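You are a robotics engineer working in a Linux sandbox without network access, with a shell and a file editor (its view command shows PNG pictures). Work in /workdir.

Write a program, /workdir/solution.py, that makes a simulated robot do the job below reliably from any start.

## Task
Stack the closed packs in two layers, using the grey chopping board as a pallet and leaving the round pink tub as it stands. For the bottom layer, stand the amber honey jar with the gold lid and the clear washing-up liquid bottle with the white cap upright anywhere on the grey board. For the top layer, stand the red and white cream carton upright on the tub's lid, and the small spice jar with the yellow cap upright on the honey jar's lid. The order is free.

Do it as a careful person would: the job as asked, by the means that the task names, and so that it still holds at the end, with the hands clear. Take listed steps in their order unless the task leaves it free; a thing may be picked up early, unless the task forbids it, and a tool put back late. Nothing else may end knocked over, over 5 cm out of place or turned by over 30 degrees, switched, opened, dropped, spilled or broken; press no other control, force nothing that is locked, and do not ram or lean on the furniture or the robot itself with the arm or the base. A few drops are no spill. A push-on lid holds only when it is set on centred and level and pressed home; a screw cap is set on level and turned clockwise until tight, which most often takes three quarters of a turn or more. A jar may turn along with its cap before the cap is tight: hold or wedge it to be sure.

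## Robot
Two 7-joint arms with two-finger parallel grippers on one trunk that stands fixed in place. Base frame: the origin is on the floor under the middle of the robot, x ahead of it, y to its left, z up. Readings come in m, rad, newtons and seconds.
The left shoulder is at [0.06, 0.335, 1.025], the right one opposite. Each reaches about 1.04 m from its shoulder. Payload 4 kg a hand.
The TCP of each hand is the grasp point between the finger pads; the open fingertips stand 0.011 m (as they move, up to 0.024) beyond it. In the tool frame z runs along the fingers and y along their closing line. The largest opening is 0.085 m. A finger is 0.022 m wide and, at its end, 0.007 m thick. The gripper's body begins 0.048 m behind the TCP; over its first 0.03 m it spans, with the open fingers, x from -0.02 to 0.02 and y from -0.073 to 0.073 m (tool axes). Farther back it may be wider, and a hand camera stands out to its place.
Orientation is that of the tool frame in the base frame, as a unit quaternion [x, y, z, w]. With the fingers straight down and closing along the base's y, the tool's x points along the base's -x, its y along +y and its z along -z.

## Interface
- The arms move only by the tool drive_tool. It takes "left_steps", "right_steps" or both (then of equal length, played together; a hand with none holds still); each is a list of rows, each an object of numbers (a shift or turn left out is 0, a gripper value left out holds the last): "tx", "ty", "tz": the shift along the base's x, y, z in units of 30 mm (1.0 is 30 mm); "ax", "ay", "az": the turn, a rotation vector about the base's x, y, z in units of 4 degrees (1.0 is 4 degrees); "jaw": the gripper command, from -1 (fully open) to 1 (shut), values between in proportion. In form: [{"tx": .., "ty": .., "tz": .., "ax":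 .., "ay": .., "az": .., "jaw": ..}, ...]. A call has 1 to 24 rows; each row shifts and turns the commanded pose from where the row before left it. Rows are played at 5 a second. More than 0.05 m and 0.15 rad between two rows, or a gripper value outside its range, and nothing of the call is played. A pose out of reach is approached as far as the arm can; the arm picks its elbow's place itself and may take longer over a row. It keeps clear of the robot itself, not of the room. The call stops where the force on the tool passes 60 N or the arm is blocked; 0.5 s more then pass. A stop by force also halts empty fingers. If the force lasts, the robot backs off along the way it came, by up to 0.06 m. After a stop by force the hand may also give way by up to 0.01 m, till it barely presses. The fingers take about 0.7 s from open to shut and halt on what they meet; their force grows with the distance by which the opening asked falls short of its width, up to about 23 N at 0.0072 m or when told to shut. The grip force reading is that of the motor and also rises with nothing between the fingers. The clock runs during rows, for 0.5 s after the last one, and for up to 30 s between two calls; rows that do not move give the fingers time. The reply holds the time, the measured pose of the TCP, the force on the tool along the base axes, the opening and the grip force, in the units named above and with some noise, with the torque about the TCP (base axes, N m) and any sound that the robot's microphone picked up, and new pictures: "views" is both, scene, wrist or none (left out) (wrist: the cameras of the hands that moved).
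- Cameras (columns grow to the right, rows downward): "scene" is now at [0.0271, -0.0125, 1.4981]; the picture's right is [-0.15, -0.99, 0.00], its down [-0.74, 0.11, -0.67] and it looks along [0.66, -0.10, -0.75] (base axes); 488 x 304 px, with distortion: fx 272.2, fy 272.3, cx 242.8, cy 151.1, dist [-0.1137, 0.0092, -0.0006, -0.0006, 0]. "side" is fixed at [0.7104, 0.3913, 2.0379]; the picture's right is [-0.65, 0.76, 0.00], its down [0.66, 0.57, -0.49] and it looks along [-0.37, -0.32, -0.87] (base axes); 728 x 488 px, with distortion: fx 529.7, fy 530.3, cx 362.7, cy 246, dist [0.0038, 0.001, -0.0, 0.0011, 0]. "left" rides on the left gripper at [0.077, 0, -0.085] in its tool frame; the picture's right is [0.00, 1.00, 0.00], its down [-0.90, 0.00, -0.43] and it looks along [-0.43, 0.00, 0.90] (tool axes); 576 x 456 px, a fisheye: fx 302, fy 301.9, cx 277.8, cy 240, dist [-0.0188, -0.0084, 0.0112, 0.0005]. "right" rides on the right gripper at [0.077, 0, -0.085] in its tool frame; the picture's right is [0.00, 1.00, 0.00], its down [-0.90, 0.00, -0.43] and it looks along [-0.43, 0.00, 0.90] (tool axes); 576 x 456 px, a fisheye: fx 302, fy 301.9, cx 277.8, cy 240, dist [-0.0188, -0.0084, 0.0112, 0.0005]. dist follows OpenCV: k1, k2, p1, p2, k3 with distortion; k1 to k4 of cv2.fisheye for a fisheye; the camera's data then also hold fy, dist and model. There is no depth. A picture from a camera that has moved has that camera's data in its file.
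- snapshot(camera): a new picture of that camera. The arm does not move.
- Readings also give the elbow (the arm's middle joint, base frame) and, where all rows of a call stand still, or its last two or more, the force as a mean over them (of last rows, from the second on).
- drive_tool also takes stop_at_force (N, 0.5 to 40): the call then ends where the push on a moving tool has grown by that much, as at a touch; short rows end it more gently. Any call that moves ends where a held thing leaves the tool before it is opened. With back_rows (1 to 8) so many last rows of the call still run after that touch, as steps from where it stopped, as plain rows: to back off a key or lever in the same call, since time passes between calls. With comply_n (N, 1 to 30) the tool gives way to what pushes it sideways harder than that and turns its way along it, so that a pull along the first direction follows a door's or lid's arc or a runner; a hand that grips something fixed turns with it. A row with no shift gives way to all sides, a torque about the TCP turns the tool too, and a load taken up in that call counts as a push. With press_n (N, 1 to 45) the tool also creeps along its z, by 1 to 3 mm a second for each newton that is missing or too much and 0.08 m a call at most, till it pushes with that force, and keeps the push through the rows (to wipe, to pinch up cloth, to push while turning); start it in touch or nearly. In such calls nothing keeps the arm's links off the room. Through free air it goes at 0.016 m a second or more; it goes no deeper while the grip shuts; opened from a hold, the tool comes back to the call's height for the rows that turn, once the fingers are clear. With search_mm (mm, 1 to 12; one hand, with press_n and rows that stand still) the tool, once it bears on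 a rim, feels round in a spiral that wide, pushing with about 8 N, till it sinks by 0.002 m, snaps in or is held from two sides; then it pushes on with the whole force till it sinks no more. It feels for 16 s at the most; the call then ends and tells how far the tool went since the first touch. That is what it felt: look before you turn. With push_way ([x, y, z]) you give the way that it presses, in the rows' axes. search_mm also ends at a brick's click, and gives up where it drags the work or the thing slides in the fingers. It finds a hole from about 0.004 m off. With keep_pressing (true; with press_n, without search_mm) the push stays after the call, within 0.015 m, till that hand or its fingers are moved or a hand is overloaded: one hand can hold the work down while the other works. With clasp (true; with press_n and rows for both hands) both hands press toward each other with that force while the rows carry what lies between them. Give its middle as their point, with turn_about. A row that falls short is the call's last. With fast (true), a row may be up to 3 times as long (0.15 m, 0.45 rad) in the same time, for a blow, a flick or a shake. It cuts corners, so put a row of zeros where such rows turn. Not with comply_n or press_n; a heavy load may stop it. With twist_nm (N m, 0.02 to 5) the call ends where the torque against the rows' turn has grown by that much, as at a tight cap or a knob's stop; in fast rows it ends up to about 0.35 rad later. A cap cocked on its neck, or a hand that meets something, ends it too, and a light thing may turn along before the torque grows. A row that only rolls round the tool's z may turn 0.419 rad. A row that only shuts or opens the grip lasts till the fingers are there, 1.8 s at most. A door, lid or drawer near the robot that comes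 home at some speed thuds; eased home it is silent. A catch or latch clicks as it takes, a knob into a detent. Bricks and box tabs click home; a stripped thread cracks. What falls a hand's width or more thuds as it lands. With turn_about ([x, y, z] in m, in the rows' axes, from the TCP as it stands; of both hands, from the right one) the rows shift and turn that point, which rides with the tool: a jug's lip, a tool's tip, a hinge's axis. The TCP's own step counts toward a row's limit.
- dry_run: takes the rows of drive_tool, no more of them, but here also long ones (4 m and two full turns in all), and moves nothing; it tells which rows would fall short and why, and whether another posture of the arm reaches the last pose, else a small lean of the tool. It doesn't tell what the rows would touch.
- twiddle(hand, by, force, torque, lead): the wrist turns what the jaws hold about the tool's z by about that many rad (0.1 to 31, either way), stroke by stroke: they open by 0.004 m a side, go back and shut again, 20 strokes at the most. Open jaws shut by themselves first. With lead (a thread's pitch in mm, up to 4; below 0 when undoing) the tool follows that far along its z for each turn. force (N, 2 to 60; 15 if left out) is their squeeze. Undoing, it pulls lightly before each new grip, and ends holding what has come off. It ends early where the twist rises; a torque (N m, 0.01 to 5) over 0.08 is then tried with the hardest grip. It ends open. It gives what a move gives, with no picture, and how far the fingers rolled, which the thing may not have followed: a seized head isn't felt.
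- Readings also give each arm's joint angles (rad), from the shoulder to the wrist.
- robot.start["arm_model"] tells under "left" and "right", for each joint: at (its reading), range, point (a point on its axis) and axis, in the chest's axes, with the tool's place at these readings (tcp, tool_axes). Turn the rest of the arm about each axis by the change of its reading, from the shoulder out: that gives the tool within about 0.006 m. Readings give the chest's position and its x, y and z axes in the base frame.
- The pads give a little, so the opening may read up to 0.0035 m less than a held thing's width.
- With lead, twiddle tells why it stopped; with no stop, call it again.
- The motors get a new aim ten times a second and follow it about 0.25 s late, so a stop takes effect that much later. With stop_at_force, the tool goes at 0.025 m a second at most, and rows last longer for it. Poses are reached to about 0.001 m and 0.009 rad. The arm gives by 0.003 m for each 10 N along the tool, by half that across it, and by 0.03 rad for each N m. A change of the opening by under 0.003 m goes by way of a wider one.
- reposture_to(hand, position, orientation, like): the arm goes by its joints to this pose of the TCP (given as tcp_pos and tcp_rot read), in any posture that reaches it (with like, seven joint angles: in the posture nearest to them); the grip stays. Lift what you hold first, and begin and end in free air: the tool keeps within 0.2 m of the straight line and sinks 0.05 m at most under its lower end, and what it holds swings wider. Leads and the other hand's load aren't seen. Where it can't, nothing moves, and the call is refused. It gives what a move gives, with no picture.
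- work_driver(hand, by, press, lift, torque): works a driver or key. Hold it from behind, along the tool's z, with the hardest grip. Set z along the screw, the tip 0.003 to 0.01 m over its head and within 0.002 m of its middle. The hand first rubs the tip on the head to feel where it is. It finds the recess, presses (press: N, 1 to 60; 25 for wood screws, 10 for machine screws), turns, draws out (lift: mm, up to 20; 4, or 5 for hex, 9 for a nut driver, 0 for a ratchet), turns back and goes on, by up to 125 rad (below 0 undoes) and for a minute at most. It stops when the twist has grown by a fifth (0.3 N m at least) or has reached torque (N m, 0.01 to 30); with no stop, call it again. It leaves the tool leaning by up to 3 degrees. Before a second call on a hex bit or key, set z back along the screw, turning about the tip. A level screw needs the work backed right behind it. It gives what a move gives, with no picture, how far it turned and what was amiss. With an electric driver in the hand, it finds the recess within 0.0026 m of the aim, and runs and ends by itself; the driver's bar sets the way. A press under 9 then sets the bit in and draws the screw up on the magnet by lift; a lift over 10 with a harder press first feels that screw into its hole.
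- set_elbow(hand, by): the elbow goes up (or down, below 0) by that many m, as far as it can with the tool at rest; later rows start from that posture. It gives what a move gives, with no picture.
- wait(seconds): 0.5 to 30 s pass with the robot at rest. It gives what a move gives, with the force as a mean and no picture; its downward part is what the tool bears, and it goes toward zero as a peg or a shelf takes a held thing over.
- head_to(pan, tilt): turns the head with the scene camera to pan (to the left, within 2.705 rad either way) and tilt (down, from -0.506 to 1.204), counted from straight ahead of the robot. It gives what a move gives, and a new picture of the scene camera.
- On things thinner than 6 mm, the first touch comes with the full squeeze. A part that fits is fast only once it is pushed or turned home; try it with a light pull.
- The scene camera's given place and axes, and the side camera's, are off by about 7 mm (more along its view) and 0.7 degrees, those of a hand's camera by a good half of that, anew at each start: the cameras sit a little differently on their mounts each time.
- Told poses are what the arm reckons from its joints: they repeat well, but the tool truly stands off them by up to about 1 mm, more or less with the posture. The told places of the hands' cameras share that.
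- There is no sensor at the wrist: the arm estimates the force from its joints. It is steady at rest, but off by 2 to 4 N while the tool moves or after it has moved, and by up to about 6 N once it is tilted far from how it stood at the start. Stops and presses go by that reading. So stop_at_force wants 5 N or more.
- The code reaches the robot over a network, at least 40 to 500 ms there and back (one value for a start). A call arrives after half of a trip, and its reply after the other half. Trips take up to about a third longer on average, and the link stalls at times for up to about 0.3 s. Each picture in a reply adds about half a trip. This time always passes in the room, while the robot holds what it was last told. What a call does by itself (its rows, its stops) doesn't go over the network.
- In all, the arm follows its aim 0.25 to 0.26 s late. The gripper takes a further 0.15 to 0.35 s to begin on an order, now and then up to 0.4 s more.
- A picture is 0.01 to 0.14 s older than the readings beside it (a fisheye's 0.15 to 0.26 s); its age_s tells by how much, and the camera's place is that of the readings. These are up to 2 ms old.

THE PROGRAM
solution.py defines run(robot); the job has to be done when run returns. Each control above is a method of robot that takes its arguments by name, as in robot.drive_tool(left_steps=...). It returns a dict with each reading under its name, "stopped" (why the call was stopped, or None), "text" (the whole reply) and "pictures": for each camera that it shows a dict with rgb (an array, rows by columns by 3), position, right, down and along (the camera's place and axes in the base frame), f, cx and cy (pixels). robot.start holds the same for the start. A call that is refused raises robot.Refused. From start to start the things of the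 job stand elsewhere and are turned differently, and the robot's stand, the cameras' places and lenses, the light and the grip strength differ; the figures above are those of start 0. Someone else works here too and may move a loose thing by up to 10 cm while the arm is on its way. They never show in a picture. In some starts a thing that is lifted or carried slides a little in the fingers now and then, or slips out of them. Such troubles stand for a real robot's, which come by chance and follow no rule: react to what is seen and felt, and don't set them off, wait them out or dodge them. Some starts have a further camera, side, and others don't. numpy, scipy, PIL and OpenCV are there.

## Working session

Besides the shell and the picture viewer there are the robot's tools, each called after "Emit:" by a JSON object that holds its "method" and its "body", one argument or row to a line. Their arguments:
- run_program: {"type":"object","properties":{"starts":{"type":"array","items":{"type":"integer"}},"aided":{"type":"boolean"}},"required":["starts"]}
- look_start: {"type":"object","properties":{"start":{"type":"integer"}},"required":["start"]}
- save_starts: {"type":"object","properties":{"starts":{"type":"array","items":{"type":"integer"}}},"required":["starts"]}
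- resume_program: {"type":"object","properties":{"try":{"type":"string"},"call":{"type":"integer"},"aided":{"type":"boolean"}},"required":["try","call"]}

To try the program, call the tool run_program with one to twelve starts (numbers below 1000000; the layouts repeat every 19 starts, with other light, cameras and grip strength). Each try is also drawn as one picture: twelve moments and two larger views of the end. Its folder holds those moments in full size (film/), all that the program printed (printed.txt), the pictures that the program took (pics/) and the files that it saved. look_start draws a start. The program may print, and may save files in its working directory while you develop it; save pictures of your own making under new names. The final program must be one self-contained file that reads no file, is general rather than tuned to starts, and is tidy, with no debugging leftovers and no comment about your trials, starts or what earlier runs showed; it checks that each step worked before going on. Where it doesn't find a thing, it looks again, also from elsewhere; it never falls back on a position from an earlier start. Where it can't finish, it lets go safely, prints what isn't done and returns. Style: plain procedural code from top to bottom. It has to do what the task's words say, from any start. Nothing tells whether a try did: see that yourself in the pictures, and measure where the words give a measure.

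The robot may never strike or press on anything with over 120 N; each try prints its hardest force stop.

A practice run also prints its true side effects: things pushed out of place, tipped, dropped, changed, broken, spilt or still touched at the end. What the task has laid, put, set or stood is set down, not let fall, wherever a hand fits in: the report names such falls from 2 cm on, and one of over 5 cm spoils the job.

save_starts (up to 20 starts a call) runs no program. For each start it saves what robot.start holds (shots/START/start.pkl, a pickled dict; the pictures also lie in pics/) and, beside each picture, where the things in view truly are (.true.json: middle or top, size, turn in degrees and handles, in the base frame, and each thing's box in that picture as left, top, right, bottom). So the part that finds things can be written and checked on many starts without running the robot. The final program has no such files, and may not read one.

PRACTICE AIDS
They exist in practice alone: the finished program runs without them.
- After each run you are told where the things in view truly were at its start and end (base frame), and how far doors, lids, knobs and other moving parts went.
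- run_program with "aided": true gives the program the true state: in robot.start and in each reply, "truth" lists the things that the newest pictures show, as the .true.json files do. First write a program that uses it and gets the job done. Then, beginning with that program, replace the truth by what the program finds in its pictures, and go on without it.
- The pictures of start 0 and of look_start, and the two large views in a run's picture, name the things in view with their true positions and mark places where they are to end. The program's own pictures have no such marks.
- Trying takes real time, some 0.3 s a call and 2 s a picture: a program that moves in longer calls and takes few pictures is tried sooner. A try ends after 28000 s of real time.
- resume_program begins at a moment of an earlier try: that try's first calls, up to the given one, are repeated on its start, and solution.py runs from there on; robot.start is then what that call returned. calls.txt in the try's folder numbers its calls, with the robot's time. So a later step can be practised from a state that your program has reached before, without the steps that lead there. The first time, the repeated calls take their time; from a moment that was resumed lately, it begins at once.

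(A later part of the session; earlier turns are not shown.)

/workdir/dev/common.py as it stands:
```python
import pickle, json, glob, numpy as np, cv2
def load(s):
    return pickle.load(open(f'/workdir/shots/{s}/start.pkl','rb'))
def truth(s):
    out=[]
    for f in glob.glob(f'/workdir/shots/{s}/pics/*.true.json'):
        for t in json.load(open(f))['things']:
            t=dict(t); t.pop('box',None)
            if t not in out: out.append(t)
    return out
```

View /workdir/dev/g_scene.png

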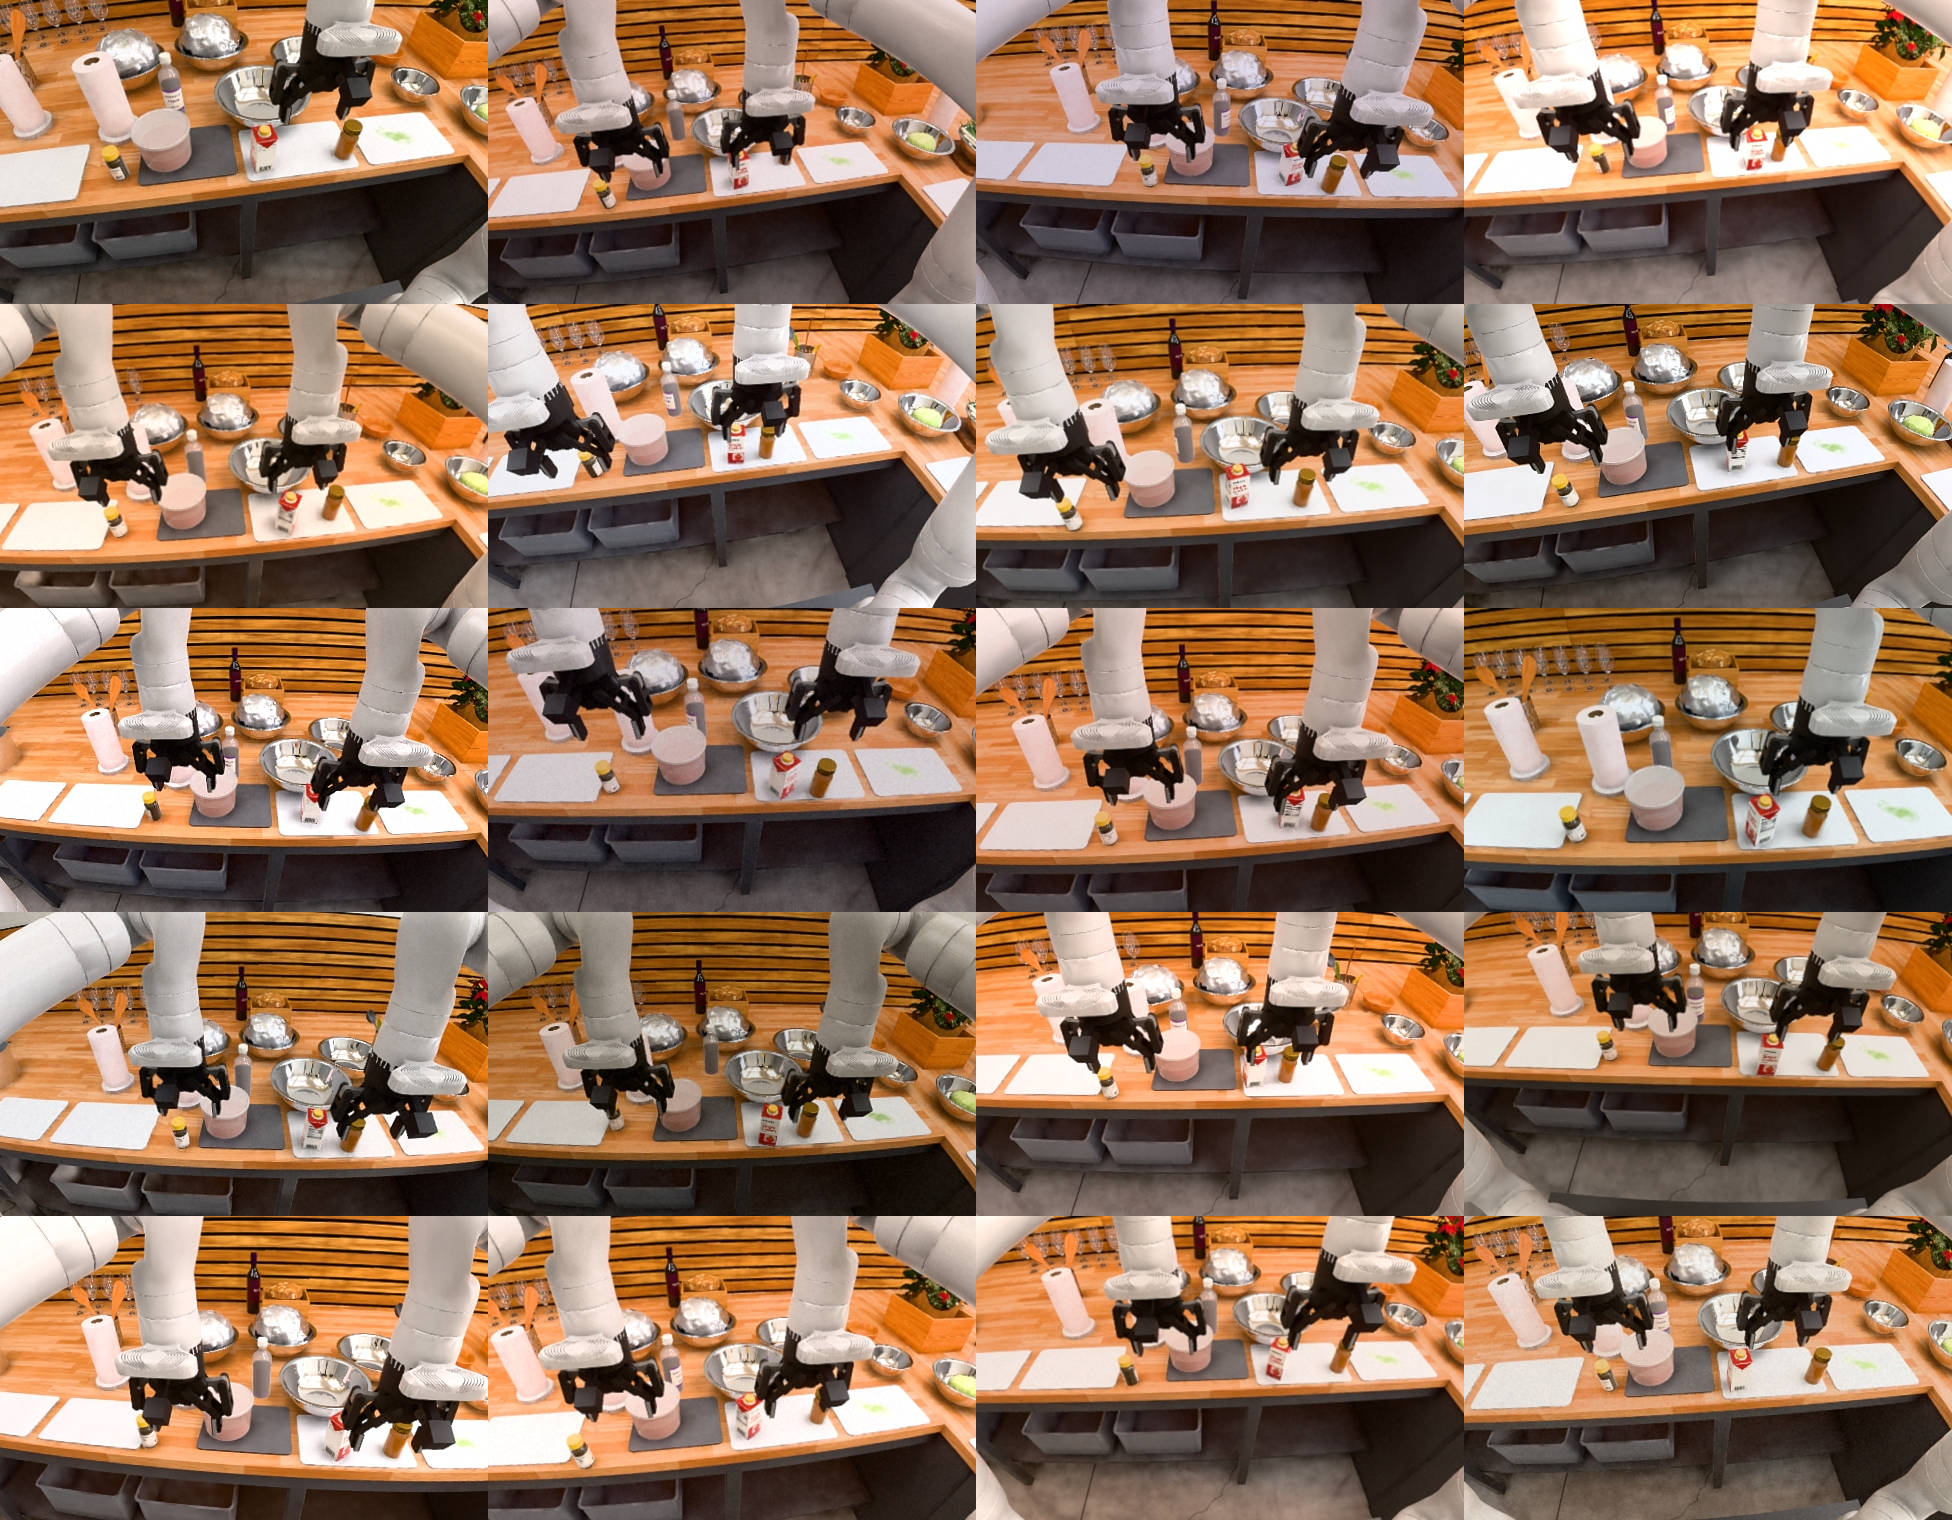

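View /workdir/dev/g_side.png

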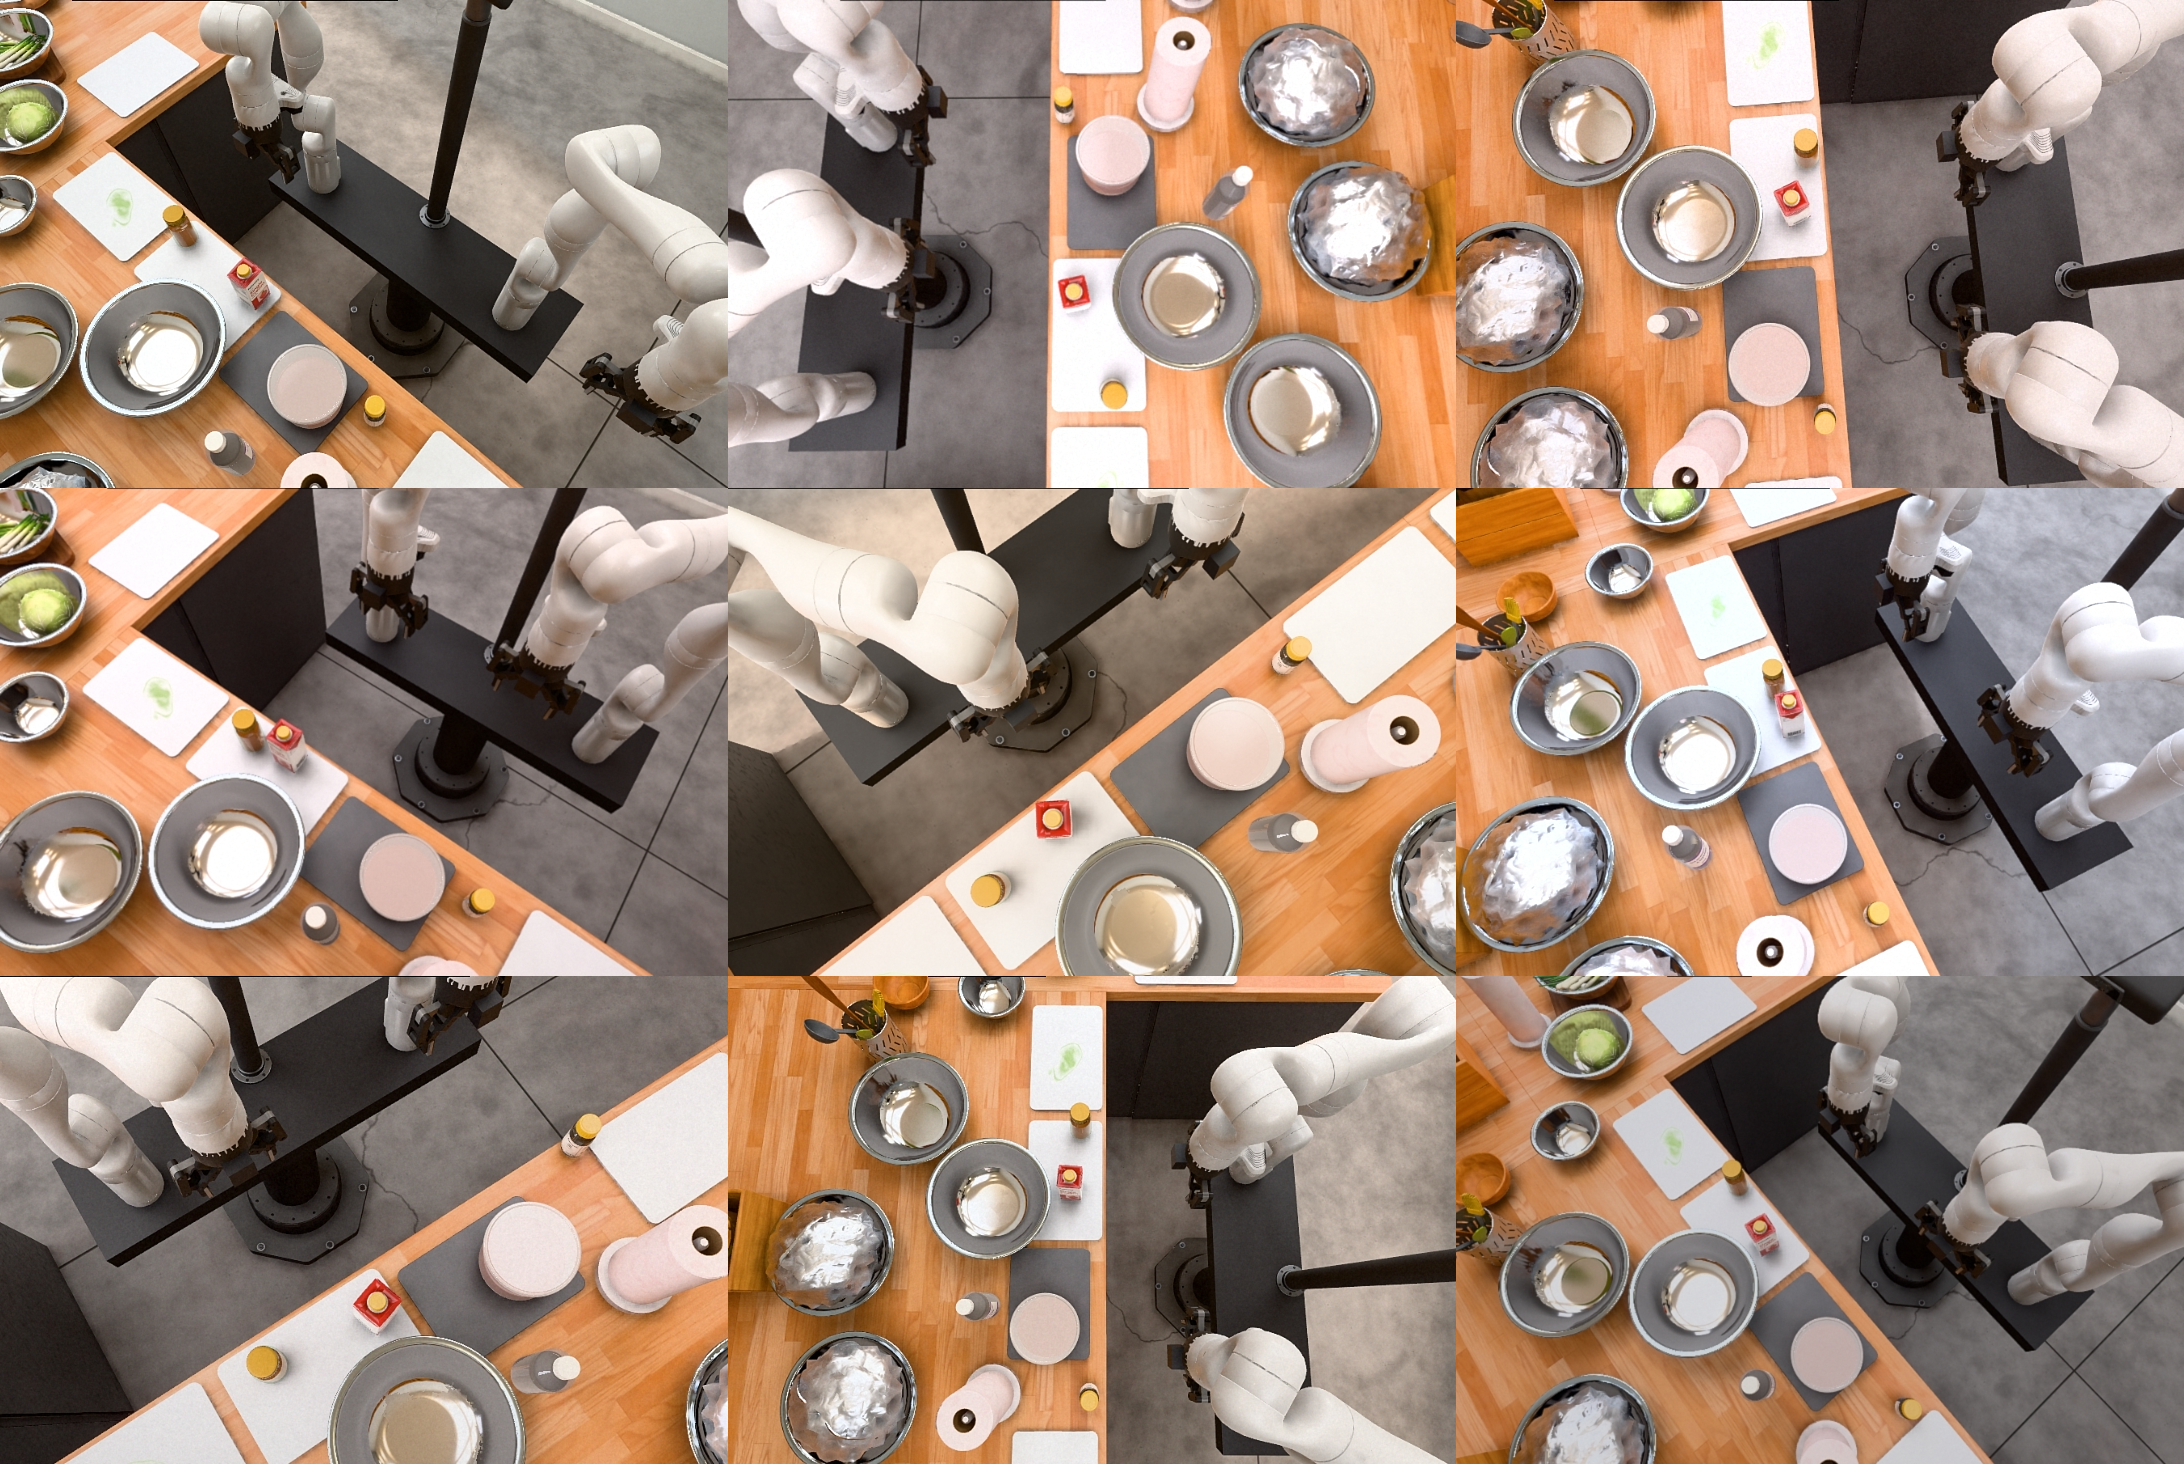

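View /workdir/dev/g_w.png

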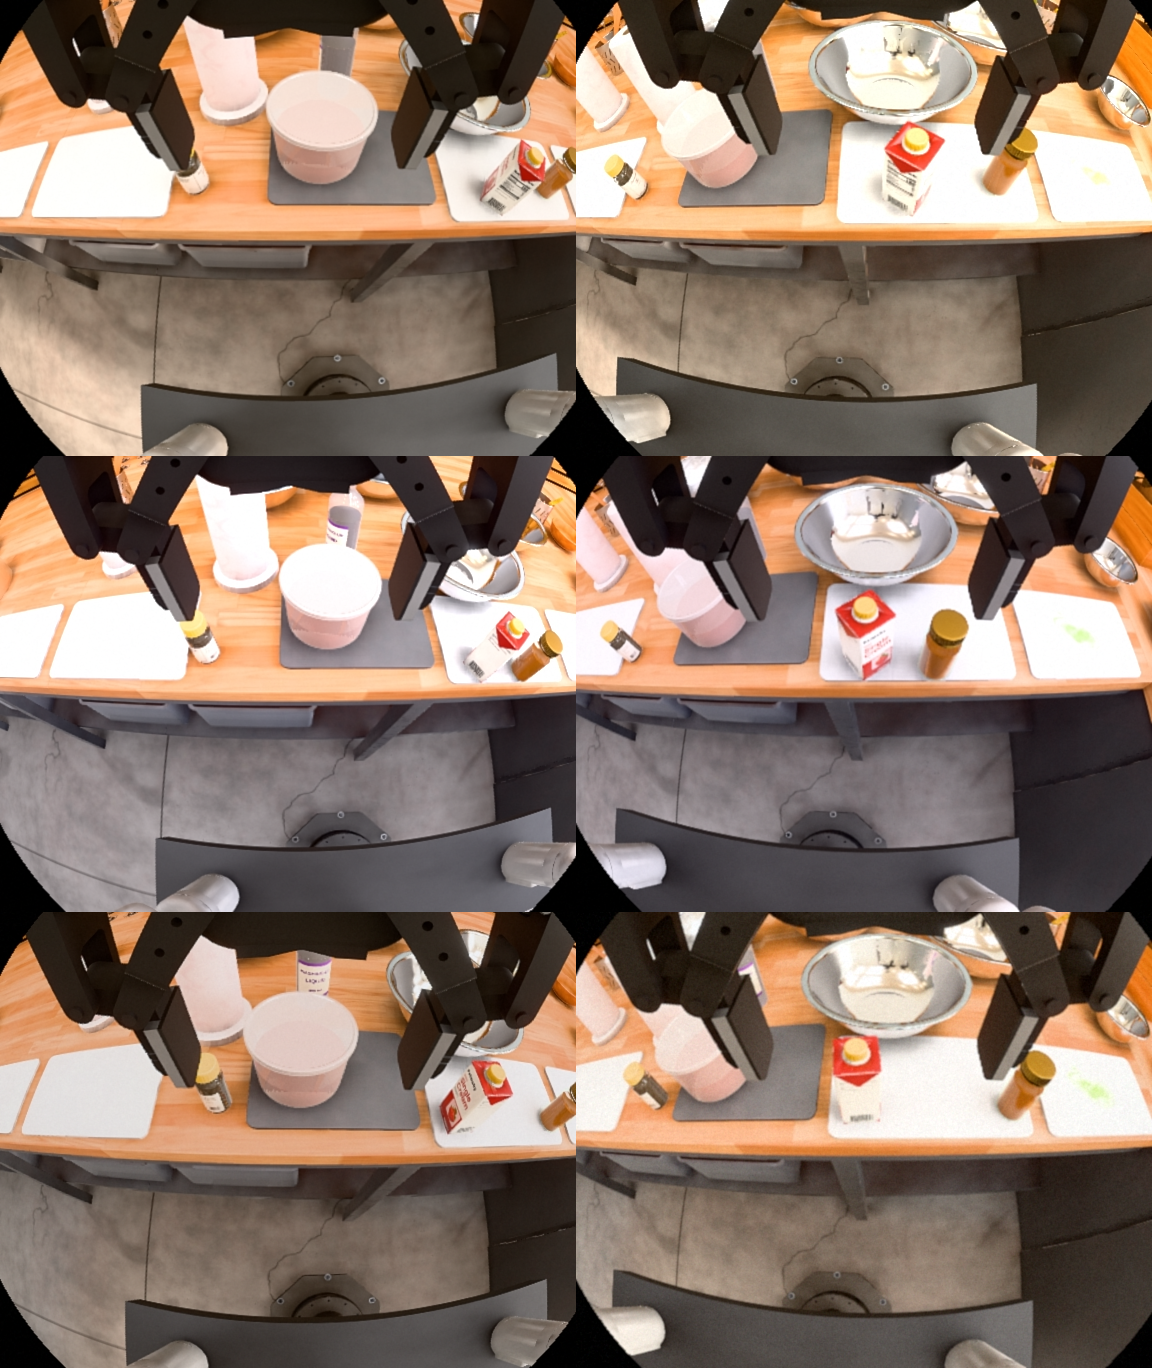

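View /workdir/dev/big.png

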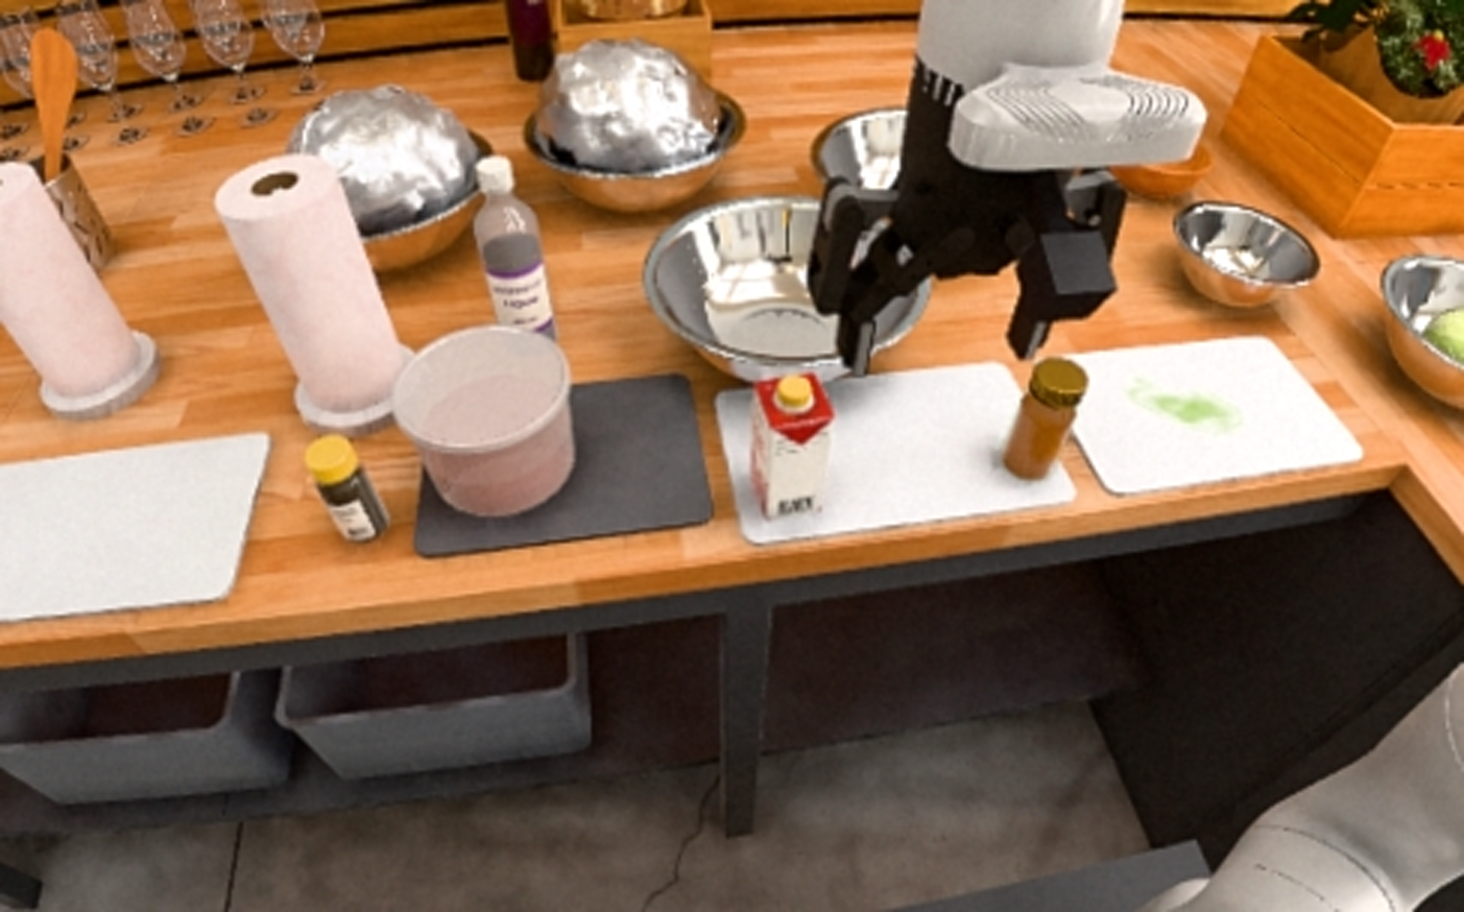

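```bash
cd /workdir; cat > solution.py <<'E'
import numpy as np, pickle, os, time
from scipy.spatial.transform import Rotation as Rot

def aim(az, pitch):
    a, p = np.radians(az), np.radians(pitch)
    z = np.array([np.cos(p)*np.cos(a), np.cos(p)*np.sin(a), -np.sin(p)])
    x = np.array([np.sin(p)*np.cos(a), np.sin(p)*np.sin(a), np.cos(p)])
    return np.column_stack([x, np.cross(z, x), z])

LOG=[]
def run(robot):
    print(os.getcwd())
    st = {'r': robot.start}
    T = {}
    for t in robot.start['truth']:
        if 'centre' in t: T[t['name']] = t
    def keep(r, tag):
        LOG.append((tag, r)); pickle.dump(LOG, open('log.pkl','wb'))
    keep(robot.start,'start')
    def move(h, p, R, jaw=None, views='none', tag='', **kw):
        r = st['r']; p0 = np.array(r[h+'_tcp_pos']); R0 = Rot.from_quat(r[h+'_tcp_rot'])
        d = np.array(p)-p0; w = (Rot.from_matrix(R)*R0.inv()).as_rotvec()
        n = int(max(np.ceil(np.linalg.norm(d)/0.03), np.ceil(np.linalg.norm(w)/0.14), 1))
        row = dict(zip(['tx','ty','tz','ax','ay','az'], map(float, np.r_[d/n/0.03, np.degrees(w)/n/4])))
        if jaw is not None: row['jaw']=jaw
        rows=[row]*n+[{}]*2
        while rows:
            r = robot.drive_tool(**{h+'_steps': rows[:24]}, views=views if len(rows)<=24 else 'none', **kw); rows=rows[24:]
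        st['r']=r; keep(r,tag)
        print(tag, h, 'err', np.round(np.array(r[h+'_tcp_pos'])-p,4), np.round((Rot.from_matrix(R)*Rot.from_quat(r[h+'_tcp_rot']).inv()).as_rotvec(),4), r['stopped'], r[h+'_joint angles'], r[h+'_elbow'], r[h+'_ft_force'], r[h+'_gripper_width'], r[h+'_gripper_force'], r['time_s'])
        return r
    for h,s in (('left',1),('right',-1)):
        r = robot.reposture_to(hand=h, position=[0.45, s*0.38, 1.3], orientation=list(Rot.from_matrix(aim(-s*20,50)).as_quat()))
        st['r']=r
        print(r['text'])
    r = robot.head_to(pan=0, tilt=0.72); keep(r,'head'); print(list(r))
    for h in ('left','right'):
        r = robot.snapshot(camera=h); keep(r,'survey'); print(r['text'], list(r))
    r = robot.dry_run(right_steps=[{'tx':10},{'tx':20}]); print(r)
    r = robot.dry_run(right_steps=[{'tx':1}]); print(r)
    for name,h,pitch,dz in (('jar of honey','right',55,0.031),('single cream carton','right',55,0.031),('bottle of washing-up liquid','right',22,0.075),('spice jar','left',55,0.031)):
        t=T[name]; c=np.array(t['centre']); c[2]=t['foot_top_z'][1]-dz
        s = 1 if h=='left' else -1
        az=np.degrees(np.arctan2(c[1]-s*0.335,c[0]-0.06))
        if 'carton' in name: az = az+((t['yaw']-az+45)%90-45)
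        R=aim(az,pitch)
        pre=c-0.10*R[:,2]
        move(h,[pre[0],pre[1],1.22],R,views='wrist',tag=name+' high')
        move(h,pre,R,views='wrist',tag=name+' pre')
        move(h,c,R,views='wrist',tag=name+' at')
        r=robot.drive_tool(**{h+'_steps':[{'jaw':1}]}); st['r']=r
        r=move(h,c+[0,0,0.02],R,views='both',tag=name+' lifted')
        print(r['text'])
        r=robot.drive_tool(**{h+'_steps':[{'tz':-0.05}]*20},stop_at_force=6); st['r']=r; print(r['text'])
        r=robot.drive_tool(**{h+'_steps':[{'jaw':-1}]}); st['r']=r
        move(h,pre,R,tag='back')
        move(h,[pre[0],pre[1],1.22],R,tag='up')
        if 'bottle' in name: move(h,[0.45, s*0.38, 1.3],aim(-s*20,50))
E
```

```text
(no output)
```

Emit:
{"method": "run_program", "body": {
  "starts": [0],
  "aided": true
}}

```text
start 0: the program ran to its end; ended at 93 s after 44 calls; force stops 0; side effects: none; picture: runs/002_start0/film.png
truly, at the start (base frame, m): bottle of washing-up liquid middle [0.754, 0.097, 1.006], turned -83.0 degrees; grey chopping board top [0.57, 0.065, 0.908], turned -90.0 degrees; jar of honey middle [0.49, -0.374, 0.964], turned -129.0 degrees; single cream carton middle [0.489, -0.137, 0.974], turned 5.0 degrees; lid middle [0.57, 0.12, 1.009], turned -90.0 degrees; spice jar middle [0.516, 0.247, 0.95], turned 179.0 degrees; lid middle [0.489, -0.137, 1.039], turned 5.0 degrees; lid middle [0.49, -0.374, 1.017], turned -129.0 degrees; second board on the long bench middle [0.537, -0.25, 0.904], turned -90.0 degrees; far board on the long bench middle [0.55, 0.53, 0.904], turned -90.0 degrees; lid middle [0.516, 0.247, 0.994], turned 179.0 degrees
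truly, at the end (base frame, m): bottle of washing-up liquid middle [0.755, 0.099, 1.006], turned -84.0 degrees; grey chopping board top [0.57, 0.065, 0.908], turned -90.0 degrees; jar of honey middle [0.49, -0.375, 0.964], turned -129.0 degrees; single cream carton middle [0.489, -0.137, 0.974], turned 4.0 degrees; lid middle [0.57, 0.12, 1.009], turned -90.0 degrees; spice jar middle [0.515, 0.247, 0.95], turned 180.0 degrees; lid middle [0.515, 0.247, 0.994], turned 180.0 degrees; lid middle [0.49, -0.375, 1.017], turned -129.0 degrees; far kitchen roll middle [0.699, 0.276, 1.035], turned 60.0 degrees; tub of beetroot dip middle [0.57, 0.12, 0.959], turned -90.0 degrees; lid middle [0.755, 0.099, 1.107], turned -84.0 degrees; lid middle [0.489, -0.137, 1.039], turned 4.0 degrees; far kitchen roll holder middle [0.699, 0.276, 1.02], turned 60.0 degrees; grey chopping board middle [0.57, 0.065, 0.904], turned -90.0 degrees; second board on the long bench middle [0.537, -0.25, 0.904], turned -90.0 degrees; far board on the long bench middle [0.55, 0.53, 0.904], turned -90.0 degrees
43, 1.418] [-2.1, -1.8, -0.8] 0.0851 0.0 80.4
spice jar lifted left err [0.0002 0.     0.0001] [ 0.0028 -0.0032 -0.0007] None [2.096, -0.398, 1.649, 2.183, 1.098, 0.524, -1.0] [0.1491, 0.46, 1.4152] [0.5, -2.4, -2.4] 0.042 22.6 83.7
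time_s: 83.7
left_tcp_pos: [0.5162, 0.247, 0.9891]
left_tcp_rot: [0.95, -0.09, 0.298, 0.03]
left_ft_force: [0.5, -2.4, -2.4]
left_mean force: [-0.36, -1.94, -1.94]
left_wrist_torque: [0.28, 0.0, 0.08]
left_gripper_width: 0.042
left_gripper_force: 22.6
left_joint angles: [2.096, -0.398, 1.649, 2.183, 1.098, 0.524, -1.0]
left_elbow: [0.1491, 0.46, 1.4152]
right_tcp_pos: [0.4492, -0.3806, 1.3001]
right_tcp_rot: [0.925, 0.164, 0.338, -0.057]
right_ft_force: [0.2, -4.3, 0.3]
right_mean force: [0.22, -4.4, 0.15]
right_wrist_torque: [0.47, 0.15, 0.39]
right_gripper_width: 0.0851
right_gripper_force: 0.0
right_joint angles: [-2.087, 0.386, -2.189, 1.396, 0.117, 1.29, 0.33]
right_elbow: [-0.0292, -0.456, 1.4169]
left joints allow a turn about the tool's z of: [4.363, -3.316]
chest position: [0.0001, -0.0, 1.0249]
chest axes: [[1.0, 0.0, 0.0], [0.0, 1.0, 0.0], [0.0, 0.0, 1.0]]
head pan, tilt: [0.0, 0.719]
time_s: 87.4
left_tcp_pos: [0.516, 0.2475, 0.9692]
left_tcp_rot: [0.95, -0.09, 0.298, 0.03]
left_ft_force: [-0.4, -1.0, 1.0]
left_wrist_torque: [0.21, 0.05, 0.25]
left_gripper_width: 0.042
left_gripper_force: 22.8
left_joint angles: [2.183, -0.387, 1.778, 2.222, 1.196, 0.452, -1.094]
left_elbow: [0.1591, 0.4481, 1.417]
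right_tcp_pos: [0.4492, -0.3806, 1.3001]
right_tcp_rot: [0.925, 0.164, 0.338, -0.057]
right_ft_force: [0.2, -3.3, 0.0]
right_wrist_torque: [0.33, 0.05, 0.34]
right_gripper_width: 0.0851
right_gripper_force: 0.0
right_joint angles: [-2.087, 0.386, -2.189, 1.396, 0.117, 1.29, 0.33]
right_elbow: [-0.0292, -0.456, 1.4169]
left joints allow a turn about the tool's z of: [4.363, -3.316]
chest position: [0.0001, -0.0, 1.0249]
chest axes: [[1.0, 0.0, 0.0], [0.0, 1.0, 0.0], [0.0, 0.0, 1.0]]
head pan, tilt: [0.0, 0.719]
stopped in row 16 (left hand): the force on the tool changed by as much as was asked; the commanded pose now lies on the row's line, as far along as the tool got
back left err [ 0.0008 -0.0001  0.0004] [ 0.0032  0.0012 -0.0006] None [1.642, -0.456, 1.04, 2.176, 0.897, 0.771, -0.876] [0.081, 0.509, 1.405] [-1.5, -1.7, -0.1] 0.0851 0.1 90.5
up left err [-0.0009 -0.0003 -0.0008] [-0.0035  0.0037  0.0013] None [1.653, -0.485, 0.798, 1.682, 0.719, 1.306, -0.648] [0.0831, 0.521, 1.3989] [-0.4, -1.1, -1.4] 0.0851 0.1 92.7
```

```bash
cd /workdir/runs/002_start0; ls . pics film | head -80 | tr '\n' ' '; grep -E "err|stopped|^/|^\{|^\[|allow" printed.txt | cut -c1-700; head -30 printed.txt | cut -c1-200; head -8 calls.txt | cut -c1-200
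```

```text
.: calls.txt film film.png log.pkl pics printed.txt solution.py  film: 00_0s.png 01_12s.png 02_14s.png 03_23s.png 04_34s.png 05_41s.png 06_46s.png 07_60s.png 08_66s.png 09_80s.png 10_84s.png 11_93s.png  pics: 000_left.json 000_left.png 000_right.json 000_right.png 000_scene.json 000_scene.png 000_side.json 000_side.png 005_scene.json 005_scene.png 006_left.json 006_left.png 007_right.json 007_right.png 010_right.json 010_right.png 011_right.json 011_right.png 012_right.json 012_right.png 015_right.json 015_right.png 015_scene.json 015_scene.png 021_right.json 021_right.png 023_right.json 023_right.png 024_right.json 024_right.png 027_right.json 027_right.png 027_scene.json 027_scene.png 033_right.json 033_right.png 035_right.json 035_right.png 036_right.json 036_right.png 039_right.json 039_right.png 039_scene.json 039_scene.png 047_left.json 047_left.png 048_left.json 048_left.png 049_left.json 049_left.png 052_left.json 052_left.png 052_scene.json 052_scene.png /workdir/runs/002_start0
['stopped', 'text', 'time_s', 'left_tcp_pos', 'left_tcp_rot', 'left_ft_force', 'left_wrist_torque', 'left_gripper_width', 'left_gripper_force', 'left_joint angles', 'left_elbow', 'right_tcp_pos', 'right_tcp_rot', 'right_ft_force', 'right_wrist_torque', 'right_gripper_width', 'right_gripper_force', 'right_joint angles', 'right_elbow', 'chest position', 'chest axes', 'head pan, tilt', 'truth', 'pictures']
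taken ['stopped', 'text', 'taken', 'truth', 'pictures']
taken ['stopped', 'text', 'taken', 'truth', 'pictures']
{'stopped': None, 'text': 'right hand would fall short: row 2 (row 2: joint 4 at its end (1 is at the shoulder); short by 0.587 m and 0.0 rad; no clear posture reaches the last pose from here)', 'right hand would fall short': 'row 2 (row 2: joint 4 at its end (1 is at the shoulder); short by 0.587 m and 0.0 rad; no clear posture reaches the last pose from here)', 'truth': [{'name': 'bottle of washing-up liquid', 'centre': [0.754, 0.097, 1.006], 'size': [0.062, 0.062, 0.213], 'yaw': -83.0, 'tilt': 0, 'foot_top_z': [0.9, 1.113]}, {'name': 'grey chopping board', 'top': [0.57, 0.065, 0.908], 'size': [0.23, 0.16], 'yaw': -90.0}, {'name': 'jar of honey', 'centre': [0.49, -0.374, 0.964], 'size': [0
{'stopped': None, 'text': 'every row is in reach', 'every row is in reach': '', 'truth': [{'name': 'bottle of washing-up liquid', 'centre': [0.754, 0.097, 1.006], 'size': [0.062, 0.062, 0.213], 'yaw': -83.0, 'tilt': 0, 'foot_top_z': [0.9, 1.113]}, {'name': 'grey chopping board', 'top': [0.57, 0.065, 0.908], 'size': [0.23, 0.16], 'yaw': -90.0}, {'name': 'jar of honey', 'centre': [0.49, -0.374, 0.964], 'size': [0.056, 0.056, 0.113], 'yaw': -129.0, 'tilt': 0, 'foot_top_z': [0.908, 1.021]}, {'name': 'single cream carton', 'centre': [0.489, -0.137, 0.974], 'size': [0.057, 0.057, 0.133], 'yaw': 5.0, 'tilt': 0, 'foot_top_z': [0.908, 1.041]}, {'name': 'lid', 'centre': [0.57, 0.12, 1.009], 'size': [0
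jar of honey high right err [ 0.0007 -0.0003  0.0001] [-0.0041  0.0037 -0.0037] None [-0.845, -0.311, -0.429, 1.696, -0.339, 1.148, 0.356] [-0.0309, -0.2361, 1.4249] [0.3, -3.8, 1.3] 0.0851 0.0 15.6
jar of honey pre right err [-0.0009  0.0007  0.0003] [ 0.0025 -0.0054  0.0006] None [-0.817, -0.269, -0.51, 2.142, -0.387, 0.665, 0.429] [-0.023, -0.251, 1.43] [-0.8, -1.4, 0.9] 0.0851 0.2 17.6
jar of honey at right err [ 0.0003 -0.0004 -0.0007] [ 0.0008 -0.001   0.    ] None [-0.819, 0.072, -0.735, 2.215, 0.164, 0.265, -0.134] [0.0729, -0.3541, 1.445] [-1.4, -3.4, 0.0] 0.0851 0.0 19.5
jar of honey lifted right err [-0.0001 -0.0001  0.0002] [-0.0011 -0.0009 -0.0006] None [-0.892, 0.021, -0.778, 2.173, -0.002, 0.344, 0.028] [0.057, -0.338, 1.446] [0.8, -3.2, -4.2] 0.0557 23.2 22.5
right joints allow a turn about the tool's z of: [2.967, -4.189]
right joints allow a turn about the tool's z of: [3.142, -4.363]
stopped in row 17 (right hand): the force on the tool changed by as much as was asked; the commanded pose now lies on the row's line, as far along as the tool got
back right err [-0.0004  0.0004  0.0001] [0.0023 0.0034 0.0025] None [-0.813, -0.271, -0.506, 2.149, -0.394, 0.654, 0.435] [-0.0241, -0.25, 1.429] [0.7, -2.5, -0.4] 0.0851 0.0 29.8
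up right err [ 0.0003 -0.0008 -0.0006] [0.0022 0.0015 0.0026] None [-0.848, -0.312, -0.438, 1.698, -0.326, 1.145, 0.344] [-0.032, -0.2349, 1.4241] [0.4, -3.1, -0.5] 0.0851 0.1 31.8
single cream carton high right err [-0.0009  0.0009  0.0004] [-0.0063 -0.0031  0.0013] None [-0.922, -0.405, -0.997, 1.571, -0.337, 1.178, -0.028] [-0.0499, -0.199, 1.4089] [-0.7, -3.4, -1.1] 0.0851 0.1 34.3
single cream carton pre right err [-0.0003 -0.0006  0.0001] [0.0017 0.0011 0.0018] None [-0.949, -0.431, -1.14, 1.958, -0.401, 0.775, 0.01] [-0.0532, -0.1879, 1.405] [-0.5, -2.3, 0.7] 0.0851 0.0 36.3
single cream carton at right err [ 0.0007  0.     -0.0008] [ 0.0022  0.0011 -0.0064] None [-1.506, -0.384, -1.737, 2.032, -0.508, 0.475, 0.12] [0.037, -0.167, 1.412] [-0.2, -2.5, 0.1] 0.0851 0.1 38.1
single cream carton lifted right err [ 0.0001 -0.0002  0.0009] [ 0.0018 -0.0008  0.0018] None [-1.435, -0.386, -1.646, 1.986, -0.466, 0.55, 0.077] [0.0259, -0.169, 1.4121] [0.4, -2.4, -3.6] 0.0553 22.7 41.1
right joints allow a turn about the tool's z of: [3.84, -3.84]
right joints allow a turn about the tool's z of: [3.84, -3.84]
stopped in row 17 (right hand): the force on the tool changed by as much as was asked; the commanded pose now lies on the row's line, as far along as the tool got
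back right err [ 0.0001 -0.0003  0.0002] [-0.0022  0.0034  0.0006] None [-0.929, -0.412, -1.143, 1.958, -0.37, 0.763, -0.021] [-0.0511, -0.196, 1.4081] [0.3, -3.4, -1.1] 0.0847 0.1 48.0
up right err [-0.0001  0.0004 -0.0005] [-0.002  -0.001   0.0006] None [-0.899, -0.389, -1.002, 1.573, -0.305, 1.166, -0.054] [-0.049, -0.2061, 1.4119] [-0.8, -1.7, -1.1] 0.0847 0.1 50.0
bottle of washing-up liquid high right err [-0.0005 -0.0001 -0.0005] [0.0019 0.0001 0.0036] None [-2.311, -0.353, -2.665, 1.522, -1.169, 0.237, 1.077] [0.1471, -0.2089, 1.419] [0.2, -5.6, -0.6] 0.0847 0.0 53.3
bottle of washing-up liquid pre right err [ 0.0003 -0.0007  0.0001] [0.0019 0.0001 0.0036] None [-2.131, -0.593, -2.37, 1.778, -2.368, 0.499, 2.128] [0.1729, -0.1191, 1.3709] [0.8, -5.3, 0.2] 0.0847 0.0 56.0
bottle of washing-up liquid at right err [-0.0001 -0.0001  0.0006] [ 0.0032 -0.0001 -0.0057] None [-2.269, -0.799, -2.484, 1.482, -2.318, 0.443, 1.998] [0.2429, -0.086, 1.3151] [0.2, -4.6, -0.8] 0.0847 0.0 57.8
bottle of washing-up liquid lifted right err [ 0.0007  0.0003 -0.0005] [-0.0058  0.0008  0.0034] None [-2.272, -0.77, -2.498, 1.463, -2.257, 0.408, 1.944] [0.238, -0.094, 1.3239] [0.0, -5.1, -3.4] 0.0612 22.8 60.8
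right joints allow a turn about the tool's z of: [5.76, -2.967]
right joints allow a turn about the tool's z of: [5.934, -2.967]
stopped in row 17 (right hand): the force on the tool changed by as much as was asked; the commanded pose now lies on the row's line, as far along as the tool got
back right err [ 0.0001 -0.0007 -0.001 ] [-0.0038 -0.0044  0.0064] None [-2.119, -0.604, -2.344, 1.778, -2.354, 0.515, 2.093] [0.173, -0.1141, 1.368] [0.3, -5.7, -0.5] 0.0851 0.0 67.7
up right err [ 0.0001 -0.      0.0004] [ 0.0032 -0.0001 -0.0057] None [-2.19, -0.382, -2.475, 1.515, -1.307, 0.316, 1.164] [0.14, -0.189, 1.414] [0.9, -5.0, -0.3] 0.0851 0.1 70.1
 right err [-0.0008 -0.0005  0.0001] [0.0045 0.0033 0.0001] None [-2.086, 0.386, -2.189, 1.396, 0.117, 1.29, 0.33] [-0.0292, -0.456, 1.4169] [0.3, -4.0, 0.0] 0.0851 0.1 74.5
spice jar high left err [ 0.     -0.0004 -0.0003] [ 0.0011 -0.0005 -0.0011] None [1.669, -0.492, 0.805, 1.676, 0.724, 1.314, -0.654] [0.086, 0.5229, 1.3982] [0.1, -1.0, 1.1] 0.0851 0.1 76.4
spice jar pre left err [-0.0003  0.0006  0.0005] [ 0.003  -0.0007 -0.0005] None [1.681, -0.485, 1.04, 2.176, 0.934, 0.812, -0.915] [0.0889, 0.5188, 1.3988] [-1.7, -2.3, 0.8] 0.0851 0.1 78.6
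spice jar at left err [ 0.0001 -0.0002 -0.0002] [-0.0067  0.0041 -0.0018] None [2.199, -0.379, 1.792, 2.227, 1.222, 0.45, -1.124] [0.159, 0.443, 1.418] [-2.1, -1.8, -0.8] 0.0851 0.0 80.4
spice jar lifted left err [0.0002 0.     0.0001] [ 0.0028 -0.0032 -0.0007] None [2.096, -0.398, 1.649, 2.183, 1.098, 0.524, -1.0] [0.1491, 0.46, 1.4152] [0.5, -2.4, -2.4] 0.042 22.6 83.7
left joints allow a turn about the tool's z of: [4.363, -3.316]
left joints allow a turn about the tool's z of: [4.363, -3.316]
stopped in row 16 (left hand): the force on the tool changed by as much as was asked; the commanded pose now lies on the row's line, as far along as the tool got
back left err [ 0.0008 -0.0001  0.0004] [ 0.0032  0.0012 -0.0006] None [1.642, -0.456, 1.04, 2.176, 0.897, 0.771, -0.876] [0.081, 0.509, 1.405] [-1.5, -1.7, -0.1] 0.0851 0.1 90.5
up left err [-0.0009 -0.0003 -0.0008] [-0.0035  0.0037  0.0013] None [1.653, -0.485, 0.798, 1.682, 0.719, 1.306, -0.648] [0.0831, 0.521, 1.3989] [-0.4, -1.1, -1.4] 0.0851 0.1 92.7
/workdir/runs/002_start0
time_s: 6.7
left_tcp_pos: [0.45, 0.3798, 1.2999]
left_tcp_rot: [0.925, -0.165, 0.337, 0.059]
left_ft_force: [-0.4, -1.7, 0.4]
left_wrist_torque: [0.18, 0.07, 0.31]
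left_gripper_width: 0.0851
left_gripper_force: 0.1
left_joint angles: [1.616, -0.737, 0.681, 1.431, 0.791, 1.573, -0.269]
left_elbow: [0.0789, 0.6088, 1.3389]
right_tcp_pos: [0.3343, -0.1719, 1.215]
right_tcp_rot: [0.0, 1.0, 0.0, 0.0]
right_ft_force: [-1.3, 0.6, 0.3]
right_wrist_torque: [-0.13, -0.25, -0.1]
right_gripper_width: 0.0851
right_gripper_force: 0.1
right_joint angles: [0.517, 0.03, -0.002, 1.286, 0.0, 1.826, 2.623]
right_elbow: [0.0739, -0.3279, 1.4449]
chest position: [0.0001, -0.0, 1.0249]
chest axes: [[1.0, 0.0, 0.0], [0.0, 1.0, 0.0], [0.0, 0.0, 1.0]]
head pan, tilt: [-0.15, 0.843]
time_s: 12.4
left_tcp_pos: [0.4498, 0.3799, 1.2998]
left_tcp_rot: [0.925, -0.164, 0.337, 0.059]
left_ft_force: [0.3, -1.9, -0.5]
left_wrist_torque: [0.39, -0.03, 0.31]
left_gripper_width: 0.0851
left_gripper_force: 0.1
left_joint angles: [1.614, -0.737, 0.681, 1.431, 0.791, 1.571, -0.269]
left_elbow: [0.0789, 0.6088, 1.3389]
1 6.7 s reposture_to
2 12.4 s reposture_to
3 13.6 s head_to
4 13.7 s snapshot
5 13.7 s snapshot
6 13.8 s dry_run
7 13.9 s dry_run
8 15.6 s drive_tool
```

```bash
cd /workdir/dev; cat >> common.py <<'E'
def grid(ims,n):
    ims=list(ims)
    h=max(i.shape[0] for i in ims); w=max(i.shape[1] for i in ims)
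    ims=[np.pad(i,((0,h-i.shape[0]),(0,w-i.shape[1]),(0,0))) for i in ims]
    while len(ims)%n: ims.append(ims[0]*0)
    return np.vstack([np.hstack(ims[i:i+n]) for i in range(0,len(ims),n)])
E
python3 -c "
from common import *
P='/workdir/runs/002_start0/pics/'
fs='005_scene 006_left 007_right 010_right 011_right 015_right 021_right 023_right 027_right'.split()
rd=lambda f: cv2.imread(P+f+'.png')
cv2.imwrite('a.png',grid([rd(f) for f in fs],3))
fs='033_right 035_right 039_right 047_left 048_left 052_left 015_scene 039_scene 052_scene'.split()
cv2.imwrite('b.png',grid([rd(f) for f in fs],3))
"
```

```text
(no output)
```

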